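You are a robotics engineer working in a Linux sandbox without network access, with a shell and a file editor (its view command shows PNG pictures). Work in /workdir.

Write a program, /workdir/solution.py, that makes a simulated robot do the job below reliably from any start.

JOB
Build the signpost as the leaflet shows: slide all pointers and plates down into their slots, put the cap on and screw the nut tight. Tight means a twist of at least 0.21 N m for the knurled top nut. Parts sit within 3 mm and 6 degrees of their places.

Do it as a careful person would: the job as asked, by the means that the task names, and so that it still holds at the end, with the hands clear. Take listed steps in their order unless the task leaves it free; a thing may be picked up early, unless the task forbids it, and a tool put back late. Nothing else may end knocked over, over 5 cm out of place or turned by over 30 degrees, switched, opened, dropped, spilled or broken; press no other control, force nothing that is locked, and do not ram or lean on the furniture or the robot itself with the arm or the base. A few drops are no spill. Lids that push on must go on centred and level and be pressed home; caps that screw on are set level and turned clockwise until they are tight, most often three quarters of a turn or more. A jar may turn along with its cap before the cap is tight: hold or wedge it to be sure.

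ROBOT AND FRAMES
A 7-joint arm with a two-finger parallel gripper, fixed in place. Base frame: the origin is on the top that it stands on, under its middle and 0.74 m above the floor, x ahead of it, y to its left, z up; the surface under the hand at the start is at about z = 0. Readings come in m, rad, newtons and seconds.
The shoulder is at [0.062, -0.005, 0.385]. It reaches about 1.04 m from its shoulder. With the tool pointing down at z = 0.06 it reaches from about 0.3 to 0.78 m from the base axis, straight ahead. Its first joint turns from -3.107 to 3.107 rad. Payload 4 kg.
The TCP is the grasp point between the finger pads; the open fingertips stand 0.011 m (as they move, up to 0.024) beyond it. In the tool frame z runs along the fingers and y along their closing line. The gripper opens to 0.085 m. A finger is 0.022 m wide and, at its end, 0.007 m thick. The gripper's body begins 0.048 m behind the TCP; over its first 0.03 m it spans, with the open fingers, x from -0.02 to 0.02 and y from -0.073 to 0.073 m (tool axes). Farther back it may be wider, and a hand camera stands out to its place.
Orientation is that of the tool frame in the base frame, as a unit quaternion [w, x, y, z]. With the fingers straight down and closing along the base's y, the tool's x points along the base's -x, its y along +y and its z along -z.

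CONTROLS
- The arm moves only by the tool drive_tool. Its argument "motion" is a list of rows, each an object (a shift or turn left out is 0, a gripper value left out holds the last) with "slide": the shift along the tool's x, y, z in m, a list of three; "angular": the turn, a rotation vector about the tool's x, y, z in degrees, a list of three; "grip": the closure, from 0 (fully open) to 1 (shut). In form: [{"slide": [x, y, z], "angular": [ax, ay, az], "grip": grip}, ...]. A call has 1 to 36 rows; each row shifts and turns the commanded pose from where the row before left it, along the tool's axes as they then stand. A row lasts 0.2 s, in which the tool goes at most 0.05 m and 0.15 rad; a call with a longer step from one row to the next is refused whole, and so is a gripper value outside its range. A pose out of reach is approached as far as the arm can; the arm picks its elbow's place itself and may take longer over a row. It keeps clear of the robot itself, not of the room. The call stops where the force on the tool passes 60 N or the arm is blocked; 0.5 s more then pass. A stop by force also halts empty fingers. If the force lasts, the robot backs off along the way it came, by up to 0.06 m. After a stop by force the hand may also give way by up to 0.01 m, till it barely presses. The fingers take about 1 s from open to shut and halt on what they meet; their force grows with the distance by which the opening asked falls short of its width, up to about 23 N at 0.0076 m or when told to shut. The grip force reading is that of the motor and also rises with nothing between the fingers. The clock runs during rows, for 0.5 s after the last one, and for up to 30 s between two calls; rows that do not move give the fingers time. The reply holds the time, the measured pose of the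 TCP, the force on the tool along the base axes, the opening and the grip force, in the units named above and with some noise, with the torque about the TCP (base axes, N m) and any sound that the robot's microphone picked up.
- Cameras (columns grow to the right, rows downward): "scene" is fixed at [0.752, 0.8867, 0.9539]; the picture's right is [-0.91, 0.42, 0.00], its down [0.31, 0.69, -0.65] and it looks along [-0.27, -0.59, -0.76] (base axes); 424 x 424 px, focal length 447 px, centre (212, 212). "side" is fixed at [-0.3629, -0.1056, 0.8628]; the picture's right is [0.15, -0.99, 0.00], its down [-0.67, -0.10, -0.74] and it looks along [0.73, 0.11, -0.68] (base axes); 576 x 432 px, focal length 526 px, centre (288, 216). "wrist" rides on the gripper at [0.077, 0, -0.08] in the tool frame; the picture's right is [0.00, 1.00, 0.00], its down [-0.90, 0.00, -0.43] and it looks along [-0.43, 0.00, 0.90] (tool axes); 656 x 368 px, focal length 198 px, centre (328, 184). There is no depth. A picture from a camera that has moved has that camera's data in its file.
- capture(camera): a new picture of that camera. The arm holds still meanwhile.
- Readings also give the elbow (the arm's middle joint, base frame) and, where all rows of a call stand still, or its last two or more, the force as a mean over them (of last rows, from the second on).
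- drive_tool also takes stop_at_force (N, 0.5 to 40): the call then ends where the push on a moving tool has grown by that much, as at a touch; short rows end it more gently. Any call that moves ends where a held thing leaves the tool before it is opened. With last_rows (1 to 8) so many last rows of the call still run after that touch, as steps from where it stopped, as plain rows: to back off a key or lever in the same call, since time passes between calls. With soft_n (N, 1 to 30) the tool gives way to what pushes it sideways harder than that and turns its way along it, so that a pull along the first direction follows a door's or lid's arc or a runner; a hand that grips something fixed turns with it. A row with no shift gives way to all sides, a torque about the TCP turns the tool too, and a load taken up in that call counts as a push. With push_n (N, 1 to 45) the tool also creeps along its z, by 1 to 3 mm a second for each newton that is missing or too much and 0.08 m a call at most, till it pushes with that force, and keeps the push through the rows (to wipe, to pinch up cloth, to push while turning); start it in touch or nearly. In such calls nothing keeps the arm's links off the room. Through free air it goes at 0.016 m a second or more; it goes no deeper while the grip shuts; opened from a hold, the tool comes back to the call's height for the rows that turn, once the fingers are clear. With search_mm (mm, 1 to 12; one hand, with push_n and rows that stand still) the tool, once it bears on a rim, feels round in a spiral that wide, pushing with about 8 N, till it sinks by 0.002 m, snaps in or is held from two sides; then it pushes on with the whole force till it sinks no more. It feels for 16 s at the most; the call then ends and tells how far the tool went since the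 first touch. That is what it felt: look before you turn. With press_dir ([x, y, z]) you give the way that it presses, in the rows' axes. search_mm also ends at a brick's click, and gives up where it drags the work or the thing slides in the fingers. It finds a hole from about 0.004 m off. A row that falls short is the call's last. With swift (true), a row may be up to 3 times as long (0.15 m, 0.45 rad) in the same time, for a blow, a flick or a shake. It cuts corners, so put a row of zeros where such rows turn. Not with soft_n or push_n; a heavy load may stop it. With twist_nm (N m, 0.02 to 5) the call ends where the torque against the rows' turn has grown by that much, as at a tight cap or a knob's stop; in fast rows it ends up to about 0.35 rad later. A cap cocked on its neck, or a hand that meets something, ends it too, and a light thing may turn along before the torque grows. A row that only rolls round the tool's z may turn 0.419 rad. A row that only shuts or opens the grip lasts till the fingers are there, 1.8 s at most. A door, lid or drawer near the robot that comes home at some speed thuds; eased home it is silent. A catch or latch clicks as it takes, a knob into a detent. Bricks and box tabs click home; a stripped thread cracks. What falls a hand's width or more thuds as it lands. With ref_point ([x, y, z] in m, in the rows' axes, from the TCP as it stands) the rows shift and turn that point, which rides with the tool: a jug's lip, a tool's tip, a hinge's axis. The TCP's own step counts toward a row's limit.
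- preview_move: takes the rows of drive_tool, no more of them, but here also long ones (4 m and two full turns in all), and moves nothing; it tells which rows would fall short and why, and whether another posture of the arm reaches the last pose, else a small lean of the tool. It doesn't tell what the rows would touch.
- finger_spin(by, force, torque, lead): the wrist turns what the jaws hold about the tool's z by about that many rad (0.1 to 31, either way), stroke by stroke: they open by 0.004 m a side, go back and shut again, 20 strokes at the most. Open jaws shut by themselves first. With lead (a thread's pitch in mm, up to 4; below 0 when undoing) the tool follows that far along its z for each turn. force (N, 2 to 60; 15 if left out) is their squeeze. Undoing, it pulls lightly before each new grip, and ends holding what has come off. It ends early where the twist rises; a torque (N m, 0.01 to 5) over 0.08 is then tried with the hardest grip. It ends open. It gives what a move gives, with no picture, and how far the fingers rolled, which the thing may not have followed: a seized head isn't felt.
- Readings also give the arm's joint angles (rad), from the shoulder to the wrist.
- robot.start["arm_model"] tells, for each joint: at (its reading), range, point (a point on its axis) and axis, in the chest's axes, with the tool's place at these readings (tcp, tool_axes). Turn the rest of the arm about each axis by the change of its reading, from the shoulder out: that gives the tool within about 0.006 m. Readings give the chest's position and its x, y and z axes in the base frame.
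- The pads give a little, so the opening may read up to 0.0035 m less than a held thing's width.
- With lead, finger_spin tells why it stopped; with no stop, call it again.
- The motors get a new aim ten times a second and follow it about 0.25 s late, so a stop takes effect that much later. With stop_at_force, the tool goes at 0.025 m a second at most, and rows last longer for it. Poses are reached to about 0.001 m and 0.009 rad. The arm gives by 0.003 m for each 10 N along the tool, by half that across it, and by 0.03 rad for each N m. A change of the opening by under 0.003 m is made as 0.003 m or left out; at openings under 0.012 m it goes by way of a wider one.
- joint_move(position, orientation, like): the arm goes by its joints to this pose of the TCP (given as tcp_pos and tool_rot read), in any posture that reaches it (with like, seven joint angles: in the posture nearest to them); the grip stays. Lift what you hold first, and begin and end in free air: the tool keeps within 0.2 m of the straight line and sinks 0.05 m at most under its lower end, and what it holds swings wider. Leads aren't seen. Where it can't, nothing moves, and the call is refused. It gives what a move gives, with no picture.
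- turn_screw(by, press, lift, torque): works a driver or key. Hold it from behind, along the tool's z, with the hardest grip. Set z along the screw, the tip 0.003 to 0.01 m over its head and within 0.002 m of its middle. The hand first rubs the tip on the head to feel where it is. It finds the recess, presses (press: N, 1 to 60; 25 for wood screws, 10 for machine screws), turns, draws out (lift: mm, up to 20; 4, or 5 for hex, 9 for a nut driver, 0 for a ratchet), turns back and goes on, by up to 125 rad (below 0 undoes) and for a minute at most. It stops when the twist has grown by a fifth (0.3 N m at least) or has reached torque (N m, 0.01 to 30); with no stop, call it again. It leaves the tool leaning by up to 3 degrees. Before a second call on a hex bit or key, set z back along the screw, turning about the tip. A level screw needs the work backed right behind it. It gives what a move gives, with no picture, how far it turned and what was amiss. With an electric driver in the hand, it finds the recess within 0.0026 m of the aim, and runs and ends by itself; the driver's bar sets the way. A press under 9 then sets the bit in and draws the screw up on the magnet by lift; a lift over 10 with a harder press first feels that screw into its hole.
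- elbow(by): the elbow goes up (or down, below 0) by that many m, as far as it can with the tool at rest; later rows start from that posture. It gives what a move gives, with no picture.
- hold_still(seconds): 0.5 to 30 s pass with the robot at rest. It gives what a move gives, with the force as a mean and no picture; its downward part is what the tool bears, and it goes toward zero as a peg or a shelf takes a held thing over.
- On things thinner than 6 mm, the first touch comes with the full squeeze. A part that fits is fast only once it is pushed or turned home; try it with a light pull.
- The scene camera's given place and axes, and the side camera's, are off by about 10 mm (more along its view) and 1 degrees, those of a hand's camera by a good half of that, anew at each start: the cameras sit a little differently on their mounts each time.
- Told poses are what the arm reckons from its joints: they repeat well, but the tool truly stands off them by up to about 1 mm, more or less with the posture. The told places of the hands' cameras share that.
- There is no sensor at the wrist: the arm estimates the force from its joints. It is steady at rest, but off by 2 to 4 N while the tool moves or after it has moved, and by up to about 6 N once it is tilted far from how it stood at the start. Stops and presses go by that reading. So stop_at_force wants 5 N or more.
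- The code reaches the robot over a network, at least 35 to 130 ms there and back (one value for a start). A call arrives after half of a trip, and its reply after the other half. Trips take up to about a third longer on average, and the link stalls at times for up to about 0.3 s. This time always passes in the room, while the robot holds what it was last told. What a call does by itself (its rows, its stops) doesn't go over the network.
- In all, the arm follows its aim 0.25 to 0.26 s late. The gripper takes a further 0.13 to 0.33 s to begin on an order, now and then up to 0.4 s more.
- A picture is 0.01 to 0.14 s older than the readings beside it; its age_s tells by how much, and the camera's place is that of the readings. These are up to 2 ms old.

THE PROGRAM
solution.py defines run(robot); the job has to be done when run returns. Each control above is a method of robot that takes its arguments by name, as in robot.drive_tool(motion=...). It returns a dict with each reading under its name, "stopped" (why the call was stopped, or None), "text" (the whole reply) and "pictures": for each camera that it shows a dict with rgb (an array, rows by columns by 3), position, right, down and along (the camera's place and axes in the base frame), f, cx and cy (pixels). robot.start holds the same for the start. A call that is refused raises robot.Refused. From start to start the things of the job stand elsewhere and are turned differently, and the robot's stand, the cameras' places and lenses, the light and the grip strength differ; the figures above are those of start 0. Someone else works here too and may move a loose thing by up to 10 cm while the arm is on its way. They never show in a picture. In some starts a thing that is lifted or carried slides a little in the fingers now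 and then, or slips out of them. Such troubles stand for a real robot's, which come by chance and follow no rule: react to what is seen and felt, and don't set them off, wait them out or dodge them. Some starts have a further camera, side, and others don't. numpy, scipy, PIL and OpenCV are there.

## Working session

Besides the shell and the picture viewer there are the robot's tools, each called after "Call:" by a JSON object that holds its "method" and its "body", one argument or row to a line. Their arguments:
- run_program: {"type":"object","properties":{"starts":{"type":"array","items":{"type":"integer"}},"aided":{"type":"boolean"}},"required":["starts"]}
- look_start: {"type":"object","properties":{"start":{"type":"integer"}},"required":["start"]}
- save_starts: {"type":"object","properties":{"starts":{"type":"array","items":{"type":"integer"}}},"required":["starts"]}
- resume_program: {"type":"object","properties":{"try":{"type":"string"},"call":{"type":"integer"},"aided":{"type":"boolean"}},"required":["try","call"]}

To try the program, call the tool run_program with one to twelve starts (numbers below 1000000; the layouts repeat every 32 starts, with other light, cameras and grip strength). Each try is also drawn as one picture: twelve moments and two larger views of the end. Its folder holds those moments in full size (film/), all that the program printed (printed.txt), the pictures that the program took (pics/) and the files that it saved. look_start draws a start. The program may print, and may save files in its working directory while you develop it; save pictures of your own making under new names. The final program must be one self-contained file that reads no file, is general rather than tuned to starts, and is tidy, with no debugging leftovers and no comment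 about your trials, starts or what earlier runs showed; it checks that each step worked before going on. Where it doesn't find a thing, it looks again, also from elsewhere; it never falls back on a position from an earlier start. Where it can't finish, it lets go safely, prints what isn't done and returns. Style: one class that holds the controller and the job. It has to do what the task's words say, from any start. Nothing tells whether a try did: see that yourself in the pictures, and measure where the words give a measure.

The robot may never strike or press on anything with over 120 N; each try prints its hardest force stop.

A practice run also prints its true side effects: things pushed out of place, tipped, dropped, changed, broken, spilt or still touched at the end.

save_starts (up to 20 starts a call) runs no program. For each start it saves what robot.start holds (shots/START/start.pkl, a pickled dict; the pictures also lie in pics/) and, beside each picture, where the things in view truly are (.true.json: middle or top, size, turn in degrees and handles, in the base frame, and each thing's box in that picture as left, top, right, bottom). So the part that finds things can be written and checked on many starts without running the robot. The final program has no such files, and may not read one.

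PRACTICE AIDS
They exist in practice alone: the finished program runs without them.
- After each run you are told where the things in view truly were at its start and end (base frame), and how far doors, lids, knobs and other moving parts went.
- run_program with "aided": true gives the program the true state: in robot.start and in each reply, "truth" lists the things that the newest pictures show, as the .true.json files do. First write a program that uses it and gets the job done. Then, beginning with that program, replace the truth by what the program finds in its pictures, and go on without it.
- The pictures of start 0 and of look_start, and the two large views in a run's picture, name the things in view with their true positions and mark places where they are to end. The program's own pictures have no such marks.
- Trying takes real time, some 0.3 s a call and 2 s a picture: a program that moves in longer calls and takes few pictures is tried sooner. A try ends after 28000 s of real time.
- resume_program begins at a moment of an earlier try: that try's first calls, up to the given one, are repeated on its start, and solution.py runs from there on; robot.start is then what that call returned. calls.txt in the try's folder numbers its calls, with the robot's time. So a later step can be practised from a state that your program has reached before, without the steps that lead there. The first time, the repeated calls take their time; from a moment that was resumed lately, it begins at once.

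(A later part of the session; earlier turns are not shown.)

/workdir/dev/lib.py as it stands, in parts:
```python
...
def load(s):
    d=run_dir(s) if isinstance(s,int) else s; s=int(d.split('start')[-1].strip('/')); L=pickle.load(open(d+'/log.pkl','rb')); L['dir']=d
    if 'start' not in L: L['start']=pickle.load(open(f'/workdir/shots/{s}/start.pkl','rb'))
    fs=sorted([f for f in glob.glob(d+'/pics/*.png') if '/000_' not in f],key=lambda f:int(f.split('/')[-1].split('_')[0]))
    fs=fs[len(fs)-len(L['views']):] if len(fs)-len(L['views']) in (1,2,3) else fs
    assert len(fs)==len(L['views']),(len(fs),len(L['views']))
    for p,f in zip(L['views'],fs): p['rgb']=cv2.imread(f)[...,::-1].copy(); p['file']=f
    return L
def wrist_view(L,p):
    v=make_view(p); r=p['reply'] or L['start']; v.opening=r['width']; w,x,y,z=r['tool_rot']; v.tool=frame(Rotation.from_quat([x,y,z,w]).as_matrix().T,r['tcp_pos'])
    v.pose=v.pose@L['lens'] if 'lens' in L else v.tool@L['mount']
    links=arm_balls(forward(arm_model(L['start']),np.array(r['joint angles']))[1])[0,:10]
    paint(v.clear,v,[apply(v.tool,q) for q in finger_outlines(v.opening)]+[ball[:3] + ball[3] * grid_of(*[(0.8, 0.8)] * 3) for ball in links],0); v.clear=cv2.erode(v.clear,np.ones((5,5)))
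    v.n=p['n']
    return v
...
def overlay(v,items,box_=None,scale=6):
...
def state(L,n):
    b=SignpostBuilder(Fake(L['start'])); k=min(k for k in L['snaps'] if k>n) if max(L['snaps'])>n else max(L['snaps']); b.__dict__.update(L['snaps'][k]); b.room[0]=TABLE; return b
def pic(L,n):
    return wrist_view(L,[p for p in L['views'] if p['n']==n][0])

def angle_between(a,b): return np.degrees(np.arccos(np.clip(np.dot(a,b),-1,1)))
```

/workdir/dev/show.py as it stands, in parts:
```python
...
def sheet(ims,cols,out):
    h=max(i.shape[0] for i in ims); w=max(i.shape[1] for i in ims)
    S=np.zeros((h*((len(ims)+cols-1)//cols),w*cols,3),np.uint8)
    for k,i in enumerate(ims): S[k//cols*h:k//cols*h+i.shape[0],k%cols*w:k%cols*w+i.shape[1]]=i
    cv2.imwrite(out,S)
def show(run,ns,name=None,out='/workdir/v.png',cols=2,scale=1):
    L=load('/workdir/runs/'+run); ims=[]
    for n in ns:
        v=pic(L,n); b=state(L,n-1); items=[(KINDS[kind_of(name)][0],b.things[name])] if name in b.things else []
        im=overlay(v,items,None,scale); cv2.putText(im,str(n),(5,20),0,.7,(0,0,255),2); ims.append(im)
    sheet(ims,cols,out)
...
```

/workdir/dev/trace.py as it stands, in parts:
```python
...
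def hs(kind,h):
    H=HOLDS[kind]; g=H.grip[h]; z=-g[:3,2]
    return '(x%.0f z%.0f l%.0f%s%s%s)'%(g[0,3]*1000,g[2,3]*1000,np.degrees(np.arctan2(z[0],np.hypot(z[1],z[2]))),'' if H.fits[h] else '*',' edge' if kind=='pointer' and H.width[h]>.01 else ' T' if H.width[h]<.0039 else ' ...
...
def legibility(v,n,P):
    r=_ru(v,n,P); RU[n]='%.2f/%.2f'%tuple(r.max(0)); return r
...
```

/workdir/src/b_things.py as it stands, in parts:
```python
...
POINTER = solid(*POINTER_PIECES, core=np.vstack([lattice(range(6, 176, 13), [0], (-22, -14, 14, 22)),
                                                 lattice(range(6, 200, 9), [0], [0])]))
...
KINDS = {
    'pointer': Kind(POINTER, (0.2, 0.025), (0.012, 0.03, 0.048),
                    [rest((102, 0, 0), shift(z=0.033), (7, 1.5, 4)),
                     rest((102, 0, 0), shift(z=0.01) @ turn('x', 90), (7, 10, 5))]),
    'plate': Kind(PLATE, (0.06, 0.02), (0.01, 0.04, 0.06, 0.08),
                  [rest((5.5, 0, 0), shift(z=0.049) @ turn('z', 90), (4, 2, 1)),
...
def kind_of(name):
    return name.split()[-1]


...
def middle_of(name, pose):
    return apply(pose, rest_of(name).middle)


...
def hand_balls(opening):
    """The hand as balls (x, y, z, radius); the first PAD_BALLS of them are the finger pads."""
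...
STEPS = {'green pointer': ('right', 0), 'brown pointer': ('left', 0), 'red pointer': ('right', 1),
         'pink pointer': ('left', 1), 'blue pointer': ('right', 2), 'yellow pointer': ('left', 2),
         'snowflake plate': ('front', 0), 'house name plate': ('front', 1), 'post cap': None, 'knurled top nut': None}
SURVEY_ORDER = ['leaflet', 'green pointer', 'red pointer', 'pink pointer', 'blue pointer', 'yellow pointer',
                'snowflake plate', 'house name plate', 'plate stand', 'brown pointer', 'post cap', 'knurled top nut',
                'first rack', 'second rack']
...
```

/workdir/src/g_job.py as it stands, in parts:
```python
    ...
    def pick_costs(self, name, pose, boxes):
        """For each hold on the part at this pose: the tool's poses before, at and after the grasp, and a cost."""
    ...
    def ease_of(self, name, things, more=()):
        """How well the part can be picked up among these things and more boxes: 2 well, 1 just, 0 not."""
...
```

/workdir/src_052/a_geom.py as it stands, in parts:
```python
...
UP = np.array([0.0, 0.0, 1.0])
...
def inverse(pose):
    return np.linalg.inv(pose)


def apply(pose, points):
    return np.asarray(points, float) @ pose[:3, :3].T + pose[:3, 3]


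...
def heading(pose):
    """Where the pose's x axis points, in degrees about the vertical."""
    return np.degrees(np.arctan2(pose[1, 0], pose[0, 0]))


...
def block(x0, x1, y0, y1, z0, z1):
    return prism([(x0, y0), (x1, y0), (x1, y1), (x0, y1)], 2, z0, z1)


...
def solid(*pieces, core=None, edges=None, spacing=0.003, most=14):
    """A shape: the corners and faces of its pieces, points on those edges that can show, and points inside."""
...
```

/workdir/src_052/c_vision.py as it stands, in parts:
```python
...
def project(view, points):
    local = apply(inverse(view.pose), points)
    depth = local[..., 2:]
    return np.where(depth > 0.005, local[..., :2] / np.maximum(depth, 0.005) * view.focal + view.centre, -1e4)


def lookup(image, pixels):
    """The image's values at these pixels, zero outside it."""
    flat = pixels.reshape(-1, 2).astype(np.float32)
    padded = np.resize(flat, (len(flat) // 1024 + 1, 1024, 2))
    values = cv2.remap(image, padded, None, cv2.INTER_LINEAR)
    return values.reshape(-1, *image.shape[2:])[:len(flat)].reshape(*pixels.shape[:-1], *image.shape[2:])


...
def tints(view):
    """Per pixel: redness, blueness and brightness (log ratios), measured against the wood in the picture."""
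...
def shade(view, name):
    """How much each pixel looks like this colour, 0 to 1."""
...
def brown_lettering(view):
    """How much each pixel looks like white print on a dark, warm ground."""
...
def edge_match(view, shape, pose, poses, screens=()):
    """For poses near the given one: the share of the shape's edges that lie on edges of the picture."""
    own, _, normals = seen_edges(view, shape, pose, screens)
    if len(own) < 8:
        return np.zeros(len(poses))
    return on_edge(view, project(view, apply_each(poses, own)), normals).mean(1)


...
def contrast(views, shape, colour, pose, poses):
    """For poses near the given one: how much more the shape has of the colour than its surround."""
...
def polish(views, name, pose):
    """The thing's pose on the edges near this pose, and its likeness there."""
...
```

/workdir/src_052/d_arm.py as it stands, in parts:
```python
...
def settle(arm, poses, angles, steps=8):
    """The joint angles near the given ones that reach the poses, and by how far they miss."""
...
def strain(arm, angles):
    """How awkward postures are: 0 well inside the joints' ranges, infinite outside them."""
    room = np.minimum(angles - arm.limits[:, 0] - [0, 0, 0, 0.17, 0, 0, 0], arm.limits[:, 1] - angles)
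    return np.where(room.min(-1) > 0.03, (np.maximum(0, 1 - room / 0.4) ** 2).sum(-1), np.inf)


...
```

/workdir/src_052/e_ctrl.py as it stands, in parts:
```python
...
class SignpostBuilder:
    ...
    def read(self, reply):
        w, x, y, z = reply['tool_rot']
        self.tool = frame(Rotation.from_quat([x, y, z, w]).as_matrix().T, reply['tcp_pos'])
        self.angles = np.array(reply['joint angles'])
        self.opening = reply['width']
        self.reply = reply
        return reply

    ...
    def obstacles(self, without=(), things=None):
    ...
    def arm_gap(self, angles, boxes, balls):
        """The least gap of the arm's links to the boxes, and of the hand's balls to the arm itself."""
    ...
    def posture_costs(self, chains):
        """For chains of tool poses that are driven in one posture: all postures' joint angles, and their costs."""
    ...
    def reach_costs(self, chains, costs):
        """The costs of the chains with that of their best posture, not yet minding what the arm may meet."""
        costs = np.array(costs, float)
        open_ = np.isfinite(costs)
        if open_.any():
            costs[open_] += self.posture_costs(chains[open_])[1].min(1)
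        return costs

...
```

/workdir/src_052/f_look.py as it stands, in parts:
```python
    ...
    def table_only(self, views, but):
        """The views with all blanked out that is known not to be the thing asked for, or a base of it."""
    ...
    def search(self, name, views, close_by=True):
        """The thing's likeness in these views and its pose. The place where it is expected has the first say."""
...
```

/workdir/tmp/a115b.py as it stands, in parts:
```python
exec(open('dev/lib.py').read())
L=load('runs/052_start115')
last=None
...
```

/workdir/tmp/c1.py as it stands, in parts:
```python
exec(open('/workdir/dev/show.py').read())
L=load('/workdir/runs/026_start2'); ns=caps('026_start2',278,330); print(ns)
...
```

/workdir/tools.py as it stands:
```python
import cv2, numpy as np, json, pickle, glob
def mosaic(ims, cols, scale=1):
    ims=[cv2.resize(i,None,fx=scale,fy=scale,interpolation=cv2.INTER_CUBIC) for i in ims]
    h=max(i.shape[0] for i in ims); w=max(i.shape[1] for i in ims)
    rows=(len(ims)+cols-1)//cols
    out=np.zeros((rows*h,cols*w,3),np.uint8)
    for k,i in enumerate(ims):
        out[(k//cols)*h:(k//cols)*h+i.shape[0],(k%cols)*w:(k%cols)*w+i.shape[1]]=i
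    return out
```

```bash
cd /workdir && export OMP_NUM_THREADS=1 OPENBLAS_NUM_THREADS=1 && cat > tmp/a.py <<'E'
exec(open('dev/lib.py').read())
exec(open('dev/trace.py').read().split('def wrap')[0])
L=pickle.load(open('runs/052_start114/log.pkl','rb'))
name='house name plate'
for n in (40,100,200,280,324,343,406):
    b=state(L,n); b.held=None
    pose=b.things[name]
    chains,costs=b.pick_costs(name,pose,b.obstacles([name]))
    rc=b.reach_costs(chains,costs)
    print(n,len(b.done),pose[:3,3].round(4),round(heading(pose),1),'ease',b.ease_of(name,b.things),'alone',b.ease_of(name,{name:pose}),'free holds',[hs('plate',h) for h in np.flatnonzero(np.isfinite(rc))][:12],np.isfinite(costs).sum(),np.isfinite(rc).sum())
print(b.post[:3,3],heading(b.post),{k:middle_of(k,p).round(3).tolist() for k,p in b.things.items()})
b=state(L,343); b.held=None; pose=b.things[name]
chains,costs=b.pick_costs(name,pose,b.obstacles([name]))
idx=np.flatnonzero(np.isfinite(costs)); ang,extra=b.posture_costs(chains[idx])
for i,h in enumerate(idx):
    for p in np.flatnonzero(np.isfinite(extra[i])):
        ex,miss=settle(b.arm,chains[h],ang[i,p]); print(hs('plate',h),h%2,p,extra[i,p].round(1),(miss*1e3).round(1),strain(b.arm,ex).round(1),(b.arm_gap(ex,b.obstacles(),hand_balls(.05))*1e3).round(),ex[1].round(2))
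E
python tmp/a.py | head -60
```

```text
40 0 [0.2418 0.2438 0.0521] -100.6 ease 0 alone 0 free holds ['(x19 z-20 l90*)'] 16 1
100 1 [0.2418 0.2438 0.0521] -100.6 ease 0 alone 0 free holds ['(x19 z-20 l90*)'] 16 1
200 4 [0.2418 0.2438 0.0521] -100.6 ease 0 alone 0 free holds ['(x19 z-20 l90*)'] 16 1
280 6 [0.2418 0.2438 0.0521] -100.6 ease 0 alone 0 free holds ['(x19 z-20 l90*)'] 16 1
324 7 [0.2426 0.2439 0.0525] -100.3 ease 0 alone 2 free holds ['(x10 z26 l90*)', '(x10 z33 l90*)', '(x15 z26 l90*)', '(x15 z33 l90*)', '(x19 z20 l90*)'] 74 5
343 7 [0.243  0.2428 0.051 ] -100.8 ease 0 alone 2 free holds ['(x10 z26 l90*)', '(x10 z33 l90*)', '(x15 z26 l90*)', '(x15 z33 l90*)', '(x19 z20 l90*)'] 74 5
406 7 [0.2429 0.2433 0.0511] -100.6 ease 2 alone 2 free holds ['(x15 z26 l80*)', '(x10 z26 l90*)', '(x10 z33 l90*)', '(x15 z26 l90*)', '(x15 z33 l90*)', '(x19 z20 l90*)'] 73 6
[0.45001988 0.28977157 0.        ] 0.021894146711723957 {'leaflet': [0.79, 0.599, -0.0], 'green pointer': [0.564, 0.29, 0.078], 'red pointer': [0.564, 0.29, 0.132], 'pink pointer': [0.336, 0.29, 0.132], 'blue pointer': [0.564, 0.29, 0.188], 'yellow pointer': [0.336, 0.29, 0.188], 'snowflake plate': [0.45, 0.273, 0.091], 'house name plate': [0.242, 0.238, 0.051], 'plate stand': [0.285, 0.231, 0.0], 'brown pointer': [0.336, 0.29, 0.078], 'post cap': [0.653, 0.113, 0.009], 'knurled top nut': [0.27, 0.14, 0.011], 'first rack': [0.079, 0.294, 0.0], 'second rack': [0.688, 0.305, -0.0]}
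(x10 z26 l90*) 0 0 0.4 [0. 0. 0.] [0.  0.1 0.4] [-4.  6. 11.] [-0.52  1.87  0.    2.25 -1.4   1.29 -2.18]
(x10 z26 l90*) 0 1 0.7 [0. 0. 0.] [0.1 0.1 0.4] [-4.  6. 11.] [-0.79  1.9  -0.15  2.24 -1.31  0.95 -2.26]
(x10 z26 l90*) 0 2 0.7 [0. 0. 0.] [0.1 0.1 0.4] [-4.  6. 11.] [-0.25  1.89  0.16  2.25 -1.46  1.63 -2.13]
(x10 z26 l90*) 0 3 1.3 [0. 0. 0.] [0.6 0.2 0.4] [-4.  6. 11.] [-1.05  1.96 -0.3   2.24 -1.13  0.63 -2.42]
(x10 z26 l90*) 0 4 1.8 [0. 0. 0.] [0.2 0.9 1.1] [-4.  6. 11.] [ 0.02  1.94  0.3   2.25 -1.5   1.98 -2.1 ]
(x10 z33 l90*) 0 0 0.4 [0. 0. 0.] [0.1 0.1 0.4] [-4.  6. 12.] [-0.52  1.86  0.    2.27 -1.4   1.29 -2.17]
(x10 z33 l90*) 0 1 0.8 [0. 0. 0.] [0.1 0.2 0.4] [-4.  6. 12.] [-0.79  1.89 -0.15  2.26 -1.32  0.95 -2.25]
(x10 z33 l90*) 0 2 0.8 [0. 0. 0.] [0.1 0.2 0.4] [-4.  6. 12.] [-0.25  1.88  0.16  2.27 -1.45  1.63 -2.12]
(x10 z33 l90*) 0 3 1.3 [0. 0. 0.] [0.6 0.2 0.4] [-4.  6. 12.] [-1.05  1.95 -0.3   2.26 -1.15  0.62 -2.4 ]
(x10 z33 l90*) 0 4 1.8 [0. 0. 0.] [0.2 0.9 1.2] [-4.  6. 12.] [ 0.02  1.93  0.31  2.27 -1.49  1.98 -2.08]
(x15 z26 l90*) 0 0 0.4 [0. 0. 0.] [0.  0.1 0.4] [-5.  5. 10.] [-0.55  1.87  0.    2.24 -1.37  1.26 -2.19]
(x15 z26 l90*) 0 1 0.7 [0. 0. 0.] [0.  0.1 0.4] [-5.  5. 10.] [-0.82  1.89 -0.15  2.24 -1.27  0.93 -2.28]
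(x15 z26 l90*) 0 2 0.7 [0. 0. 0.] [0.  0.1 0.4] [-5.  5. 10.] [-0.28  1.88  0.16  2.25 -1.44  1.6  -2.13]
(x15 z26 l90*) 0 3 1.5 [0. 0. 0.] [0.8 0.2 0.4] [-5.  5. 10.] [-1.09  1.96 -0.3   2.24 -1.08  0.61 -2.47]
(x15 z26 l90*) 0 4 1.7 [0. 0. 0.] [0.1 0.8 1. ] [-5.  5. 10.] [-0.02  1.94  0.31  2.25 -1.48  1.95 -2.09]
(x15 z33 l90*) 0 0 0.4 [0. 0. 0.] [0.1 0.1 0.4] [-5.  5. 13.] [-0.55  1.86  0.    2.26 -1.38  1.26 -2.18]
(x15 z33 l90*) 0 1 0.8 [0. 0. 0.] [0.1 0.1 0.4] [-5.  5. 13.] [-0.82  1.88 -0.15  2.26 -1.28  0.92 -2.27]
(x15 z33 l90*) 0 2 0.8 [0. 0. 0.] [0.1 0.2 0.4] [-5.  5. 13.] [-0.28  1.87  0.16  2.27 -1.43  1.6  -2.12]
(x15 z33 l90*) 0 3 1.5 [0. 0. 0.] [0.8 0.2 0.4] [-5.  5. 13.] [-1.09  1.94 -0.3   2.26 -1.1   0.6  -2.45]
(x15 z33 l90*) 0 4 1.7 [0. 0. 0.] [0.2 0.8 1. ] [-5.  5. 13.] [-0.02  1.93  0.31  2.27 -1.47  1.95 -2.08]
(x19 z20 l90*) 0 0 0.3 [0. 0. 0.] [0.  0.1 0.3] [-5.  4.  7.] [-0.58  1.87  0.    2.22 -1.35  1.24 -2.21]
(x19 z20 l90*) 0 1 0.7 [0. 0. 0.] [0.  0.1 0.3] [-5.  4.  7.] [-0.85  1.9  -0.15  2.22 -1.24  0.91 -2.31]
(x19 z20 l90*) 0 2 0.7 [0. 0. 0.] [0.  0.1 0.3] [-5.  4.  7.] [-0.31  1.89  0.16  2.23 -1.42  1.58 -2.14]
(x19 z20 l90*) 0 4 1.5 [0. 0. 0.] [0.1 0.7 0.9] [-5.  4.  7.] [-0.04  1.94  0.3   2.23 -1.47  1.92 -2.1 ]
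```

View /workdir/runs/052_start114/film.png

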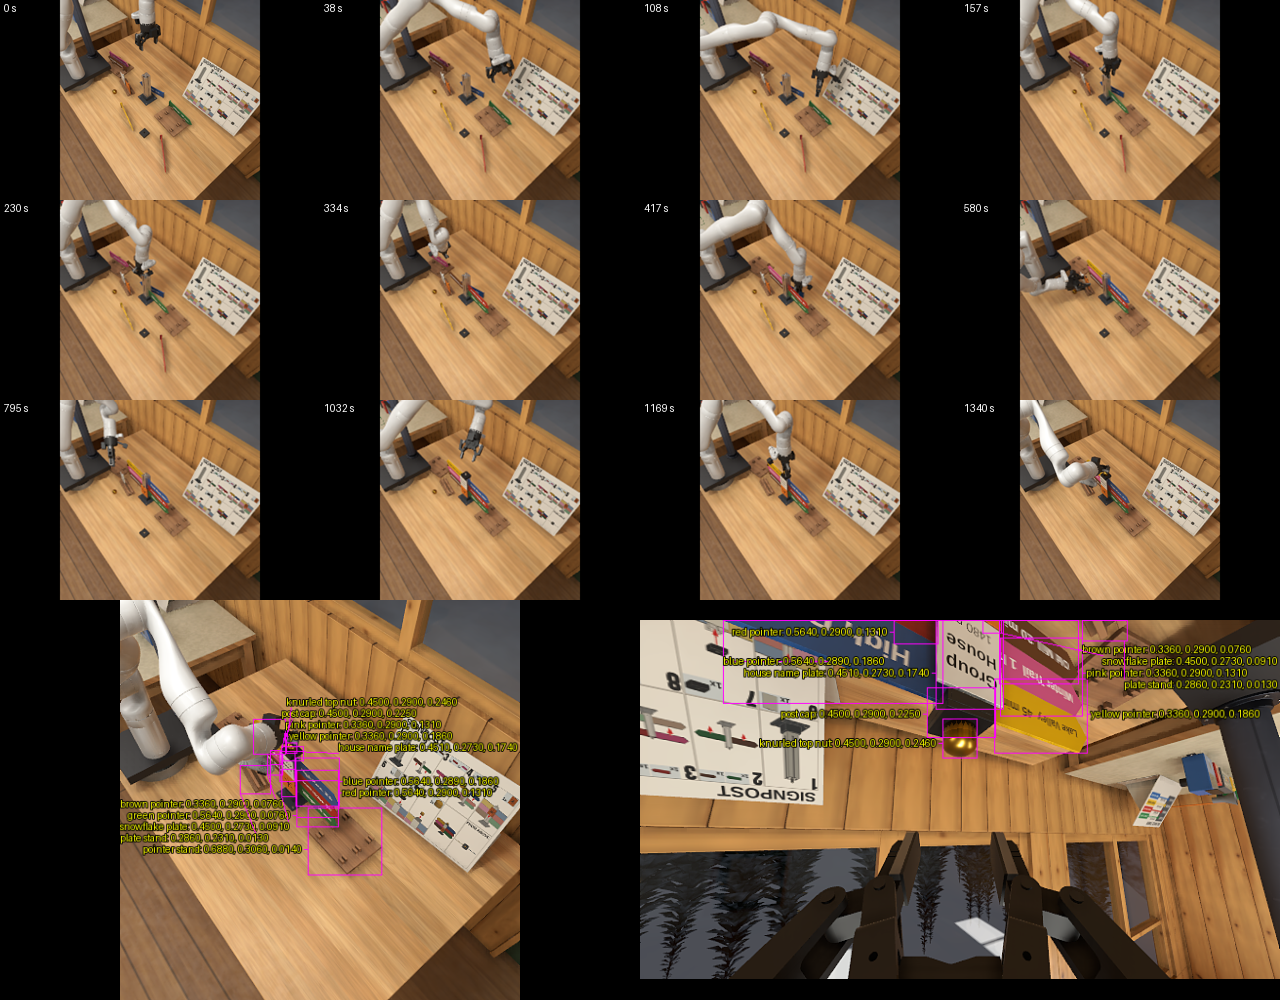

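```bash
cd /workdir && export OMP_NUM_THREADS=1 OPENBLAS_NUM_THREADS=1 && cat > tmp/a.py <<'E'
exec(open('dev/lib.py').read())
for d in sorted(glob.glob('runs/052_*')+glob.glob('runs/033_*')+glob.glob('runs/030_*')+glob.glob('runs/029_*')):
    try: L=pickle.load(open(d+'/log.pkl','rb'))
    except Exception: continue
    ks=[k for k,s in L['snaps'].items() if s['held']]
    if not ks: continue
    s=L['snaps'][min(ks)-12]
    T={}
    for p in L['views']:
        if p['n']<min(ks)-12:
            for t in p['truth'] or []: T[t['name']]=t
    print(d[5:],[(n[:5],round(angle_between(P[:3,2],UP)),T[n]['tilt']) for n,P in s['things'].items() if n in T and n in STEPS and abs(angle_between(P[:3,2],UP)-T[n]['tilt'])>20],[n for n in SURVEY_ORDER if n not in s['things']])
E
python tmp/a.py
```

```text
Traceback (most recent call last):
  File "/workdir/tmp/a.py", line 5, in <module>
    ks=[k for k,s in L['snaps'].items() if s['held']]
                                           ~^^^^^^^^
KeyError: 'held'
```

```bash
cd /workdir && export OMP_NUM_THREADS=1 OPENBLAS_NUM_THREADS=1 && sed -i "s/if s\['held'\]/if s.get('held')/" tmp/a.py && python tmp/a.py
```

```text
029_start10 [] []Traceback (most recent call last):
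  File "/workdir/tmp/a.py", line 7, in <module>
    s=L['snaps'][min(ks)-12]
      ~~~~~~~~~~^^^^^^^^^^^^
KeyError: 29
```

```bash
cd /workdir && export OMP_NUM_THREADS=1 OPENBLAS_NUM_THREADS=1 && sed -i "s/s=L\['snaps'\]\[min(ks)-12\]/s=L['snaps'][max(k for k in L['snaps'] if k<=min(ks)-8)]/" tmp/a.py && python tmp/a.py
```

```text
029_start10 [] []
029_start11 [('green', 179, 0)] []
029_start14 [] []
029_start15 [] []
029_start16 [] []
029_start18 [] []
029_start19 [] []
029_start20 [] []
029_start21 [] []
029_start24 [('pink ', 179, 0)] []
029_start25 [('blue ', 175, 0)] []
029_start6 [] []
030_start39 [] []
030_start40 [] []
030_start49 [] []
030_start50 [] []
030_start54 [] []
030_start55 [] []
030_start56 [('pink ', 180, 0)] []
030_start59 [('knurl', 90, 0)] []
030_start60 [] []
030_start61 [('green', 180, 0)] []
030_start62 [('red p', 178, 0)] []
030_start63 [] []
033_start34 [] []
033_start36 [] []
033_start37 [] []
033_start41 [] []
033_start44 [] []
033_start45 [] []
033_start58 [] []
033_start64 [] []
033_start65 [] []
033_start67 [] []
033_start88 [] []
033_start94 [] []
052_start111 [] []
052_start112 [('brown', 22, 0)] []
052_start113 [] []
052_start114 [('house', 179, 0)] []
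052_start115 [] []
052_start116 [] []
052_start117 [] []
052_start118 [('pink ', 179, 0)] []
052_start119 [('green', 179, 0)] []
052_start120 [('pink ', 180, 0), ('blue ', 176, 2)] []
052_start121 [] []
052_start122 [] []
```

```bash
cd /workdir && export OMP_NUM_THREADS=1 OPENBLAS_NUM_THREADS=1 && cat > tmp/s.py <<'E'
exec(open('dev/show.py').read())
L=load('runs/052_start115')
ns=[p['n'] for p in L['views'] if 205<p['n']<410]; print(ns)
ims=[]
for n in [209,211,246,248,297,299,402,404]:
    n=min(ns,key=lambda m:abs(m-n))
    p=[p for p in L['views'] if p['n']==n][0]; b=state(L,n); L['mount']=b.mount; v=wrist_view(L,p)
    w=b.table_only([v],'brown pointer')[0]
    v.rgb=v.rgb*(0.5+0.5*w.clear[...,None])
    items=[(KINDS[kind_of(k)][0],b.things[k]) for k in ('brown pointer',) if k in b.things]
    print(n,[(t['centre'],t['yaw'],t['tilt']) for t in p['truth'] if t['name']=='brown pointer'],apply(inverse(b.post),[t['centre'] for t in p['truth'] if t['name']=='brown pointer'] or [0,0,0]))
    im=overlay(v,items,None,1); cv2.putText(im,str(n),(5,20),0,.7,(0,0,255),2); ims.append(im)
sheet(ims,2,'v.png')
E
python tmp/s.py
```

```text
[209, 211, 215, 217, 221, 224, 226, 229, 232, 234, 236, 239, 241, 244, 248, 250, 253, 256, 258, 261, 263, 266, 268, 271, 273, 276, 279, 282, 284, 287, 290, 293, 296, 298, 301, 304, 307, 309, 312, 315, 317, 320, 322, 325, 327, 330, 332, 334, 337, 340, 342, 345, 348, 351, 354, 357, 359, 362, 364, 367, 371, 374, 376, 379, 382, 384, 386, 389, 391, 394, 398, 400, 402, 404, 408]
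209 [([0.231, -0.335, 0.005], 139.0, 90)] [[-0.62300965 -0.29155985  0.005     ]]
211 [([0.231, -0.335, 0.005], 139.0, 90)] [[-0.62300965 -0.29155985  0.005     ]]
244 [([0.231, -0.335, 0.005], 139.0, 90)] [[-0.62300965 -0.29155985  0.005     ]]
248 [([0.231, -0.335, 0.005], 139.0, 90)] [[-0.62300965 -0.29155985  0.005     ]]
296 [([0.231, -0.335, 0.005], 139.0, 90)] [[-0.62300965 -0.29155985  0.005     ]]
298 [([0.231, -0.335, 0.005], 139.0, 90)] [[-0.62300965 -0.29155985  0.005     ]]
402 [([0.231, -0.335, 0.005], 139.0, 90)] [[-0.62300965 -0.29155985  0.005     ]]
404 [([0.231, -0.335, 0.005], 139.0, 90)] [[-0.62300965 -0.29155985  0.005     ]]
```

View /workdir/v.png

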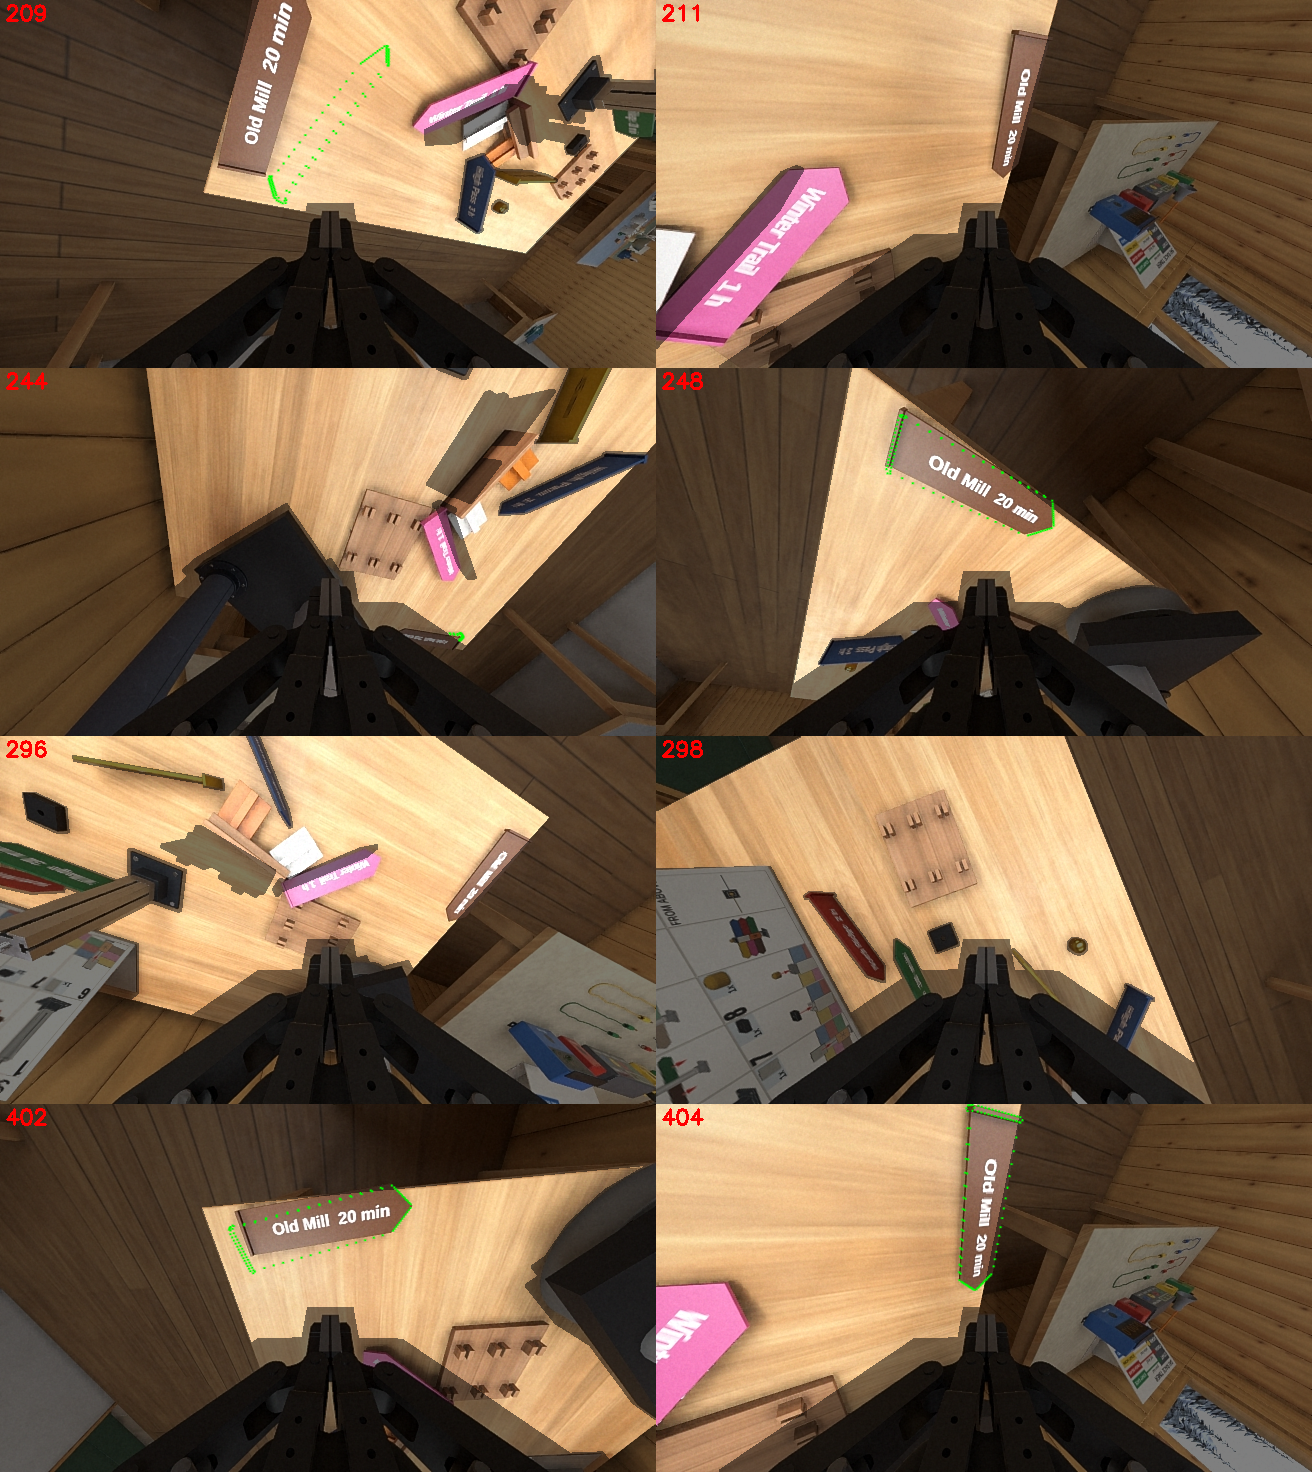

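```bash
cd /workdir && export OMP_NUM_THREADS=1 OPENBLAS_NUM_THREADS=1 && cat > tmp/a.py <<'E'
exec(open('dev/show.py').read())
L=load('runs/052_start115'); name='brown pointer'
true=state(L,405).things[name]
for grow in (0,30,60):
  BENCH_TOP = solid(block(-650-grow, 650+grow, -440-grow, 440+grow, -1, 0))
  for ns in ([209,211],[248,250],[332,334],[402,404],[215,217,221,224],[296,298,301,304]):
    b=state(L,ns[0]); L['mount']=b.mount
    vs=[pic(L,n) for n in ns]
    if len(ns)>2: b.things.pop(name,None)
    s,p=b.search(name,vs,len(ns)==2)
    w=b.table_only(vs,name)
    print(grow,ns,round(s,2),p is not None and ((middle_of(name,p)-middle_of(name,true))*1000).round(),'at truth',round(polish(w,name,true)[0],2),legibility(w,name,true).max().round(2),contrast(w,POINTER,'brown',true,true[None]).round(2),[edge_match(v,POINTER,true,true[None]).round(2)[0] for v in w])
E
python tmp/a.py
```

```text
0 [209, 211] 0.66 [681. 932.  17.] at truth 0.54 0.81 [0.34] [np.float64(0.79), np.float64(0.74)]
0 [248, 250] 0.26 [ 2.  1. -3.] at truth 0.4 0.78 [0.07] [np.float64(0.76), np.float64(0.77)]
0 [332, 334] 0.25 [ 1.  6. 15.] at truth 0.41 0.78 [0.1] [np.float64(0.75), np.float64(0.77)]
0 [402, 404] 0.57 [ 0. -0. -0.] at truth 0.49 0.8 [0.26] [np.float64(0.79), np.float64(0.79)]
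0 [215, 217, 221, 224] 0.18 [ 66. -19.  31.] at truth 0.08 0.37 [-0.57] [np.float64(0.0), np.float64(0.0), np.float64(0.76), np.float64(0.0)]
0 [296, 298, 301, 304] 0.13 [ 5. 16. 41.] at truth 0.46 0.78 [0.2] [np.float64(0.74), np.float64(0.0), np.float64(0.74), np.float64(0.0)]
30 [209, 211] 0.2 [704. 966.  11.] at truth 0.49 0.81 [0.29] [np.float64(0.74), np.float64(0.7)]
30 [248, 250] 0.22 [ 1.  1. -3.] at truth 0.36 0.78 [0.04] [np.float64(0.71), np.float64(0.73)]
30 [332, 334] 0.21 [ 1.  6. 14.] at truth 0.37 0.78 [0.07] [np.float64(0.7), np.float64(0.7)]
30 [402, 404] 0.31 [ 2.  5. 13.] at truth 0.42 0.8 [0.18] [np.float64(0.72), np.float64(0.74)]
30 [215, 217, 221, 224] 0.12 [124. -54.  28.] at truth 0.1 0.37 [-0.49] [np.float64(0.0), np.float64(0.0), np.float64(0.73), np.float64(0.0)]
30 [296, 298, 301, 304] 0.15 [-133.  102.   29.] at truth 0.38 0.78 [0.16] [np.float64(0.66), np.float64(0.0), np.float64(0.65), np.float64(0.0)]
60 [209, 211] 0.16 [586. 778.   7.] at truth 0.49 0.81 [0.29] [np.float64(0.74), np.float64(0.7)]
60 [248, 250] 0.22 [ 1.  1. -3.] at truth 0.36 0.78 [0.04] [np.float64(0.71), np.float64(0.73)]
60 [332, 334] 0.21 [ 1.  6. 14.] at truth 0.37 0.78 [0.07] [np.float64(0.7), np.float64(0.7)]
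60 [402, 404] 0.31 [ 2.  5. 13.] at truth 0.42 0.8 [0.18] [np.float64(0.72), np.float64(0.74)]
60 [215, 217, 221, 224] 0.11 [  76. -102.   28.] at truth 0.1 0.37 [-0.49] [np.float64(0.0), np.float64(0.0), np.float64(0.73), np.float64(0.0)]
60 [296, 298, 301, 304] 0.22 [-100.  923.   28.] at truth 0.38 0.78 [0.16] [np.float64(0.66), np.float64(0.0), np.float64(0.65), np.float64(0.0)]
```

```bash
cd /workdir && export OMP_NUM_THREADS=1 OPENBLAS_NUM_THREADS=1 && cat > tmp/a.py <<'E'
exec(open('dev/show.py').read())
L=load('runs/052_start115'); name='brown pointer'
true=state(L,405).things[name]; ims=[]
for n in (209,248,250,296):
    b=state(L,n); L['mount']=b.mount
    v=pic(L,n); w=b.table_only([v],name)[0]
    ims.append(overlay(w,[(POINTER,true)],None,1)); ims.append(cv2.cvtColor((shade(w,'brown')*255).clip(0,255).astype(np.uint8),cv2.COLOR_GRAY2BGR))
    px=project(w,apply(true,POINTER.core)); t=lookup(tints(w),px); print(n,np.median(t,0).round(2),lookup(shade(w,'brown'),px).mean(), lookup(brown_lettering(w).astype(np.float32),px).mean())
sheet(ims,2,'v.png')
E
python tmp/a.py
```

```text
209 [ 0.05  0.14 -0.52] 0.1926365 0.0349307
248 [-0.01  0.2  -0.12] 0.0067315497 0.0
250 [ 0.03  0.19 -0.44] 0.16525902 0.04510647
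296 [ 0.07  0.16 -0.48] 0.39050153 0.14918995
```

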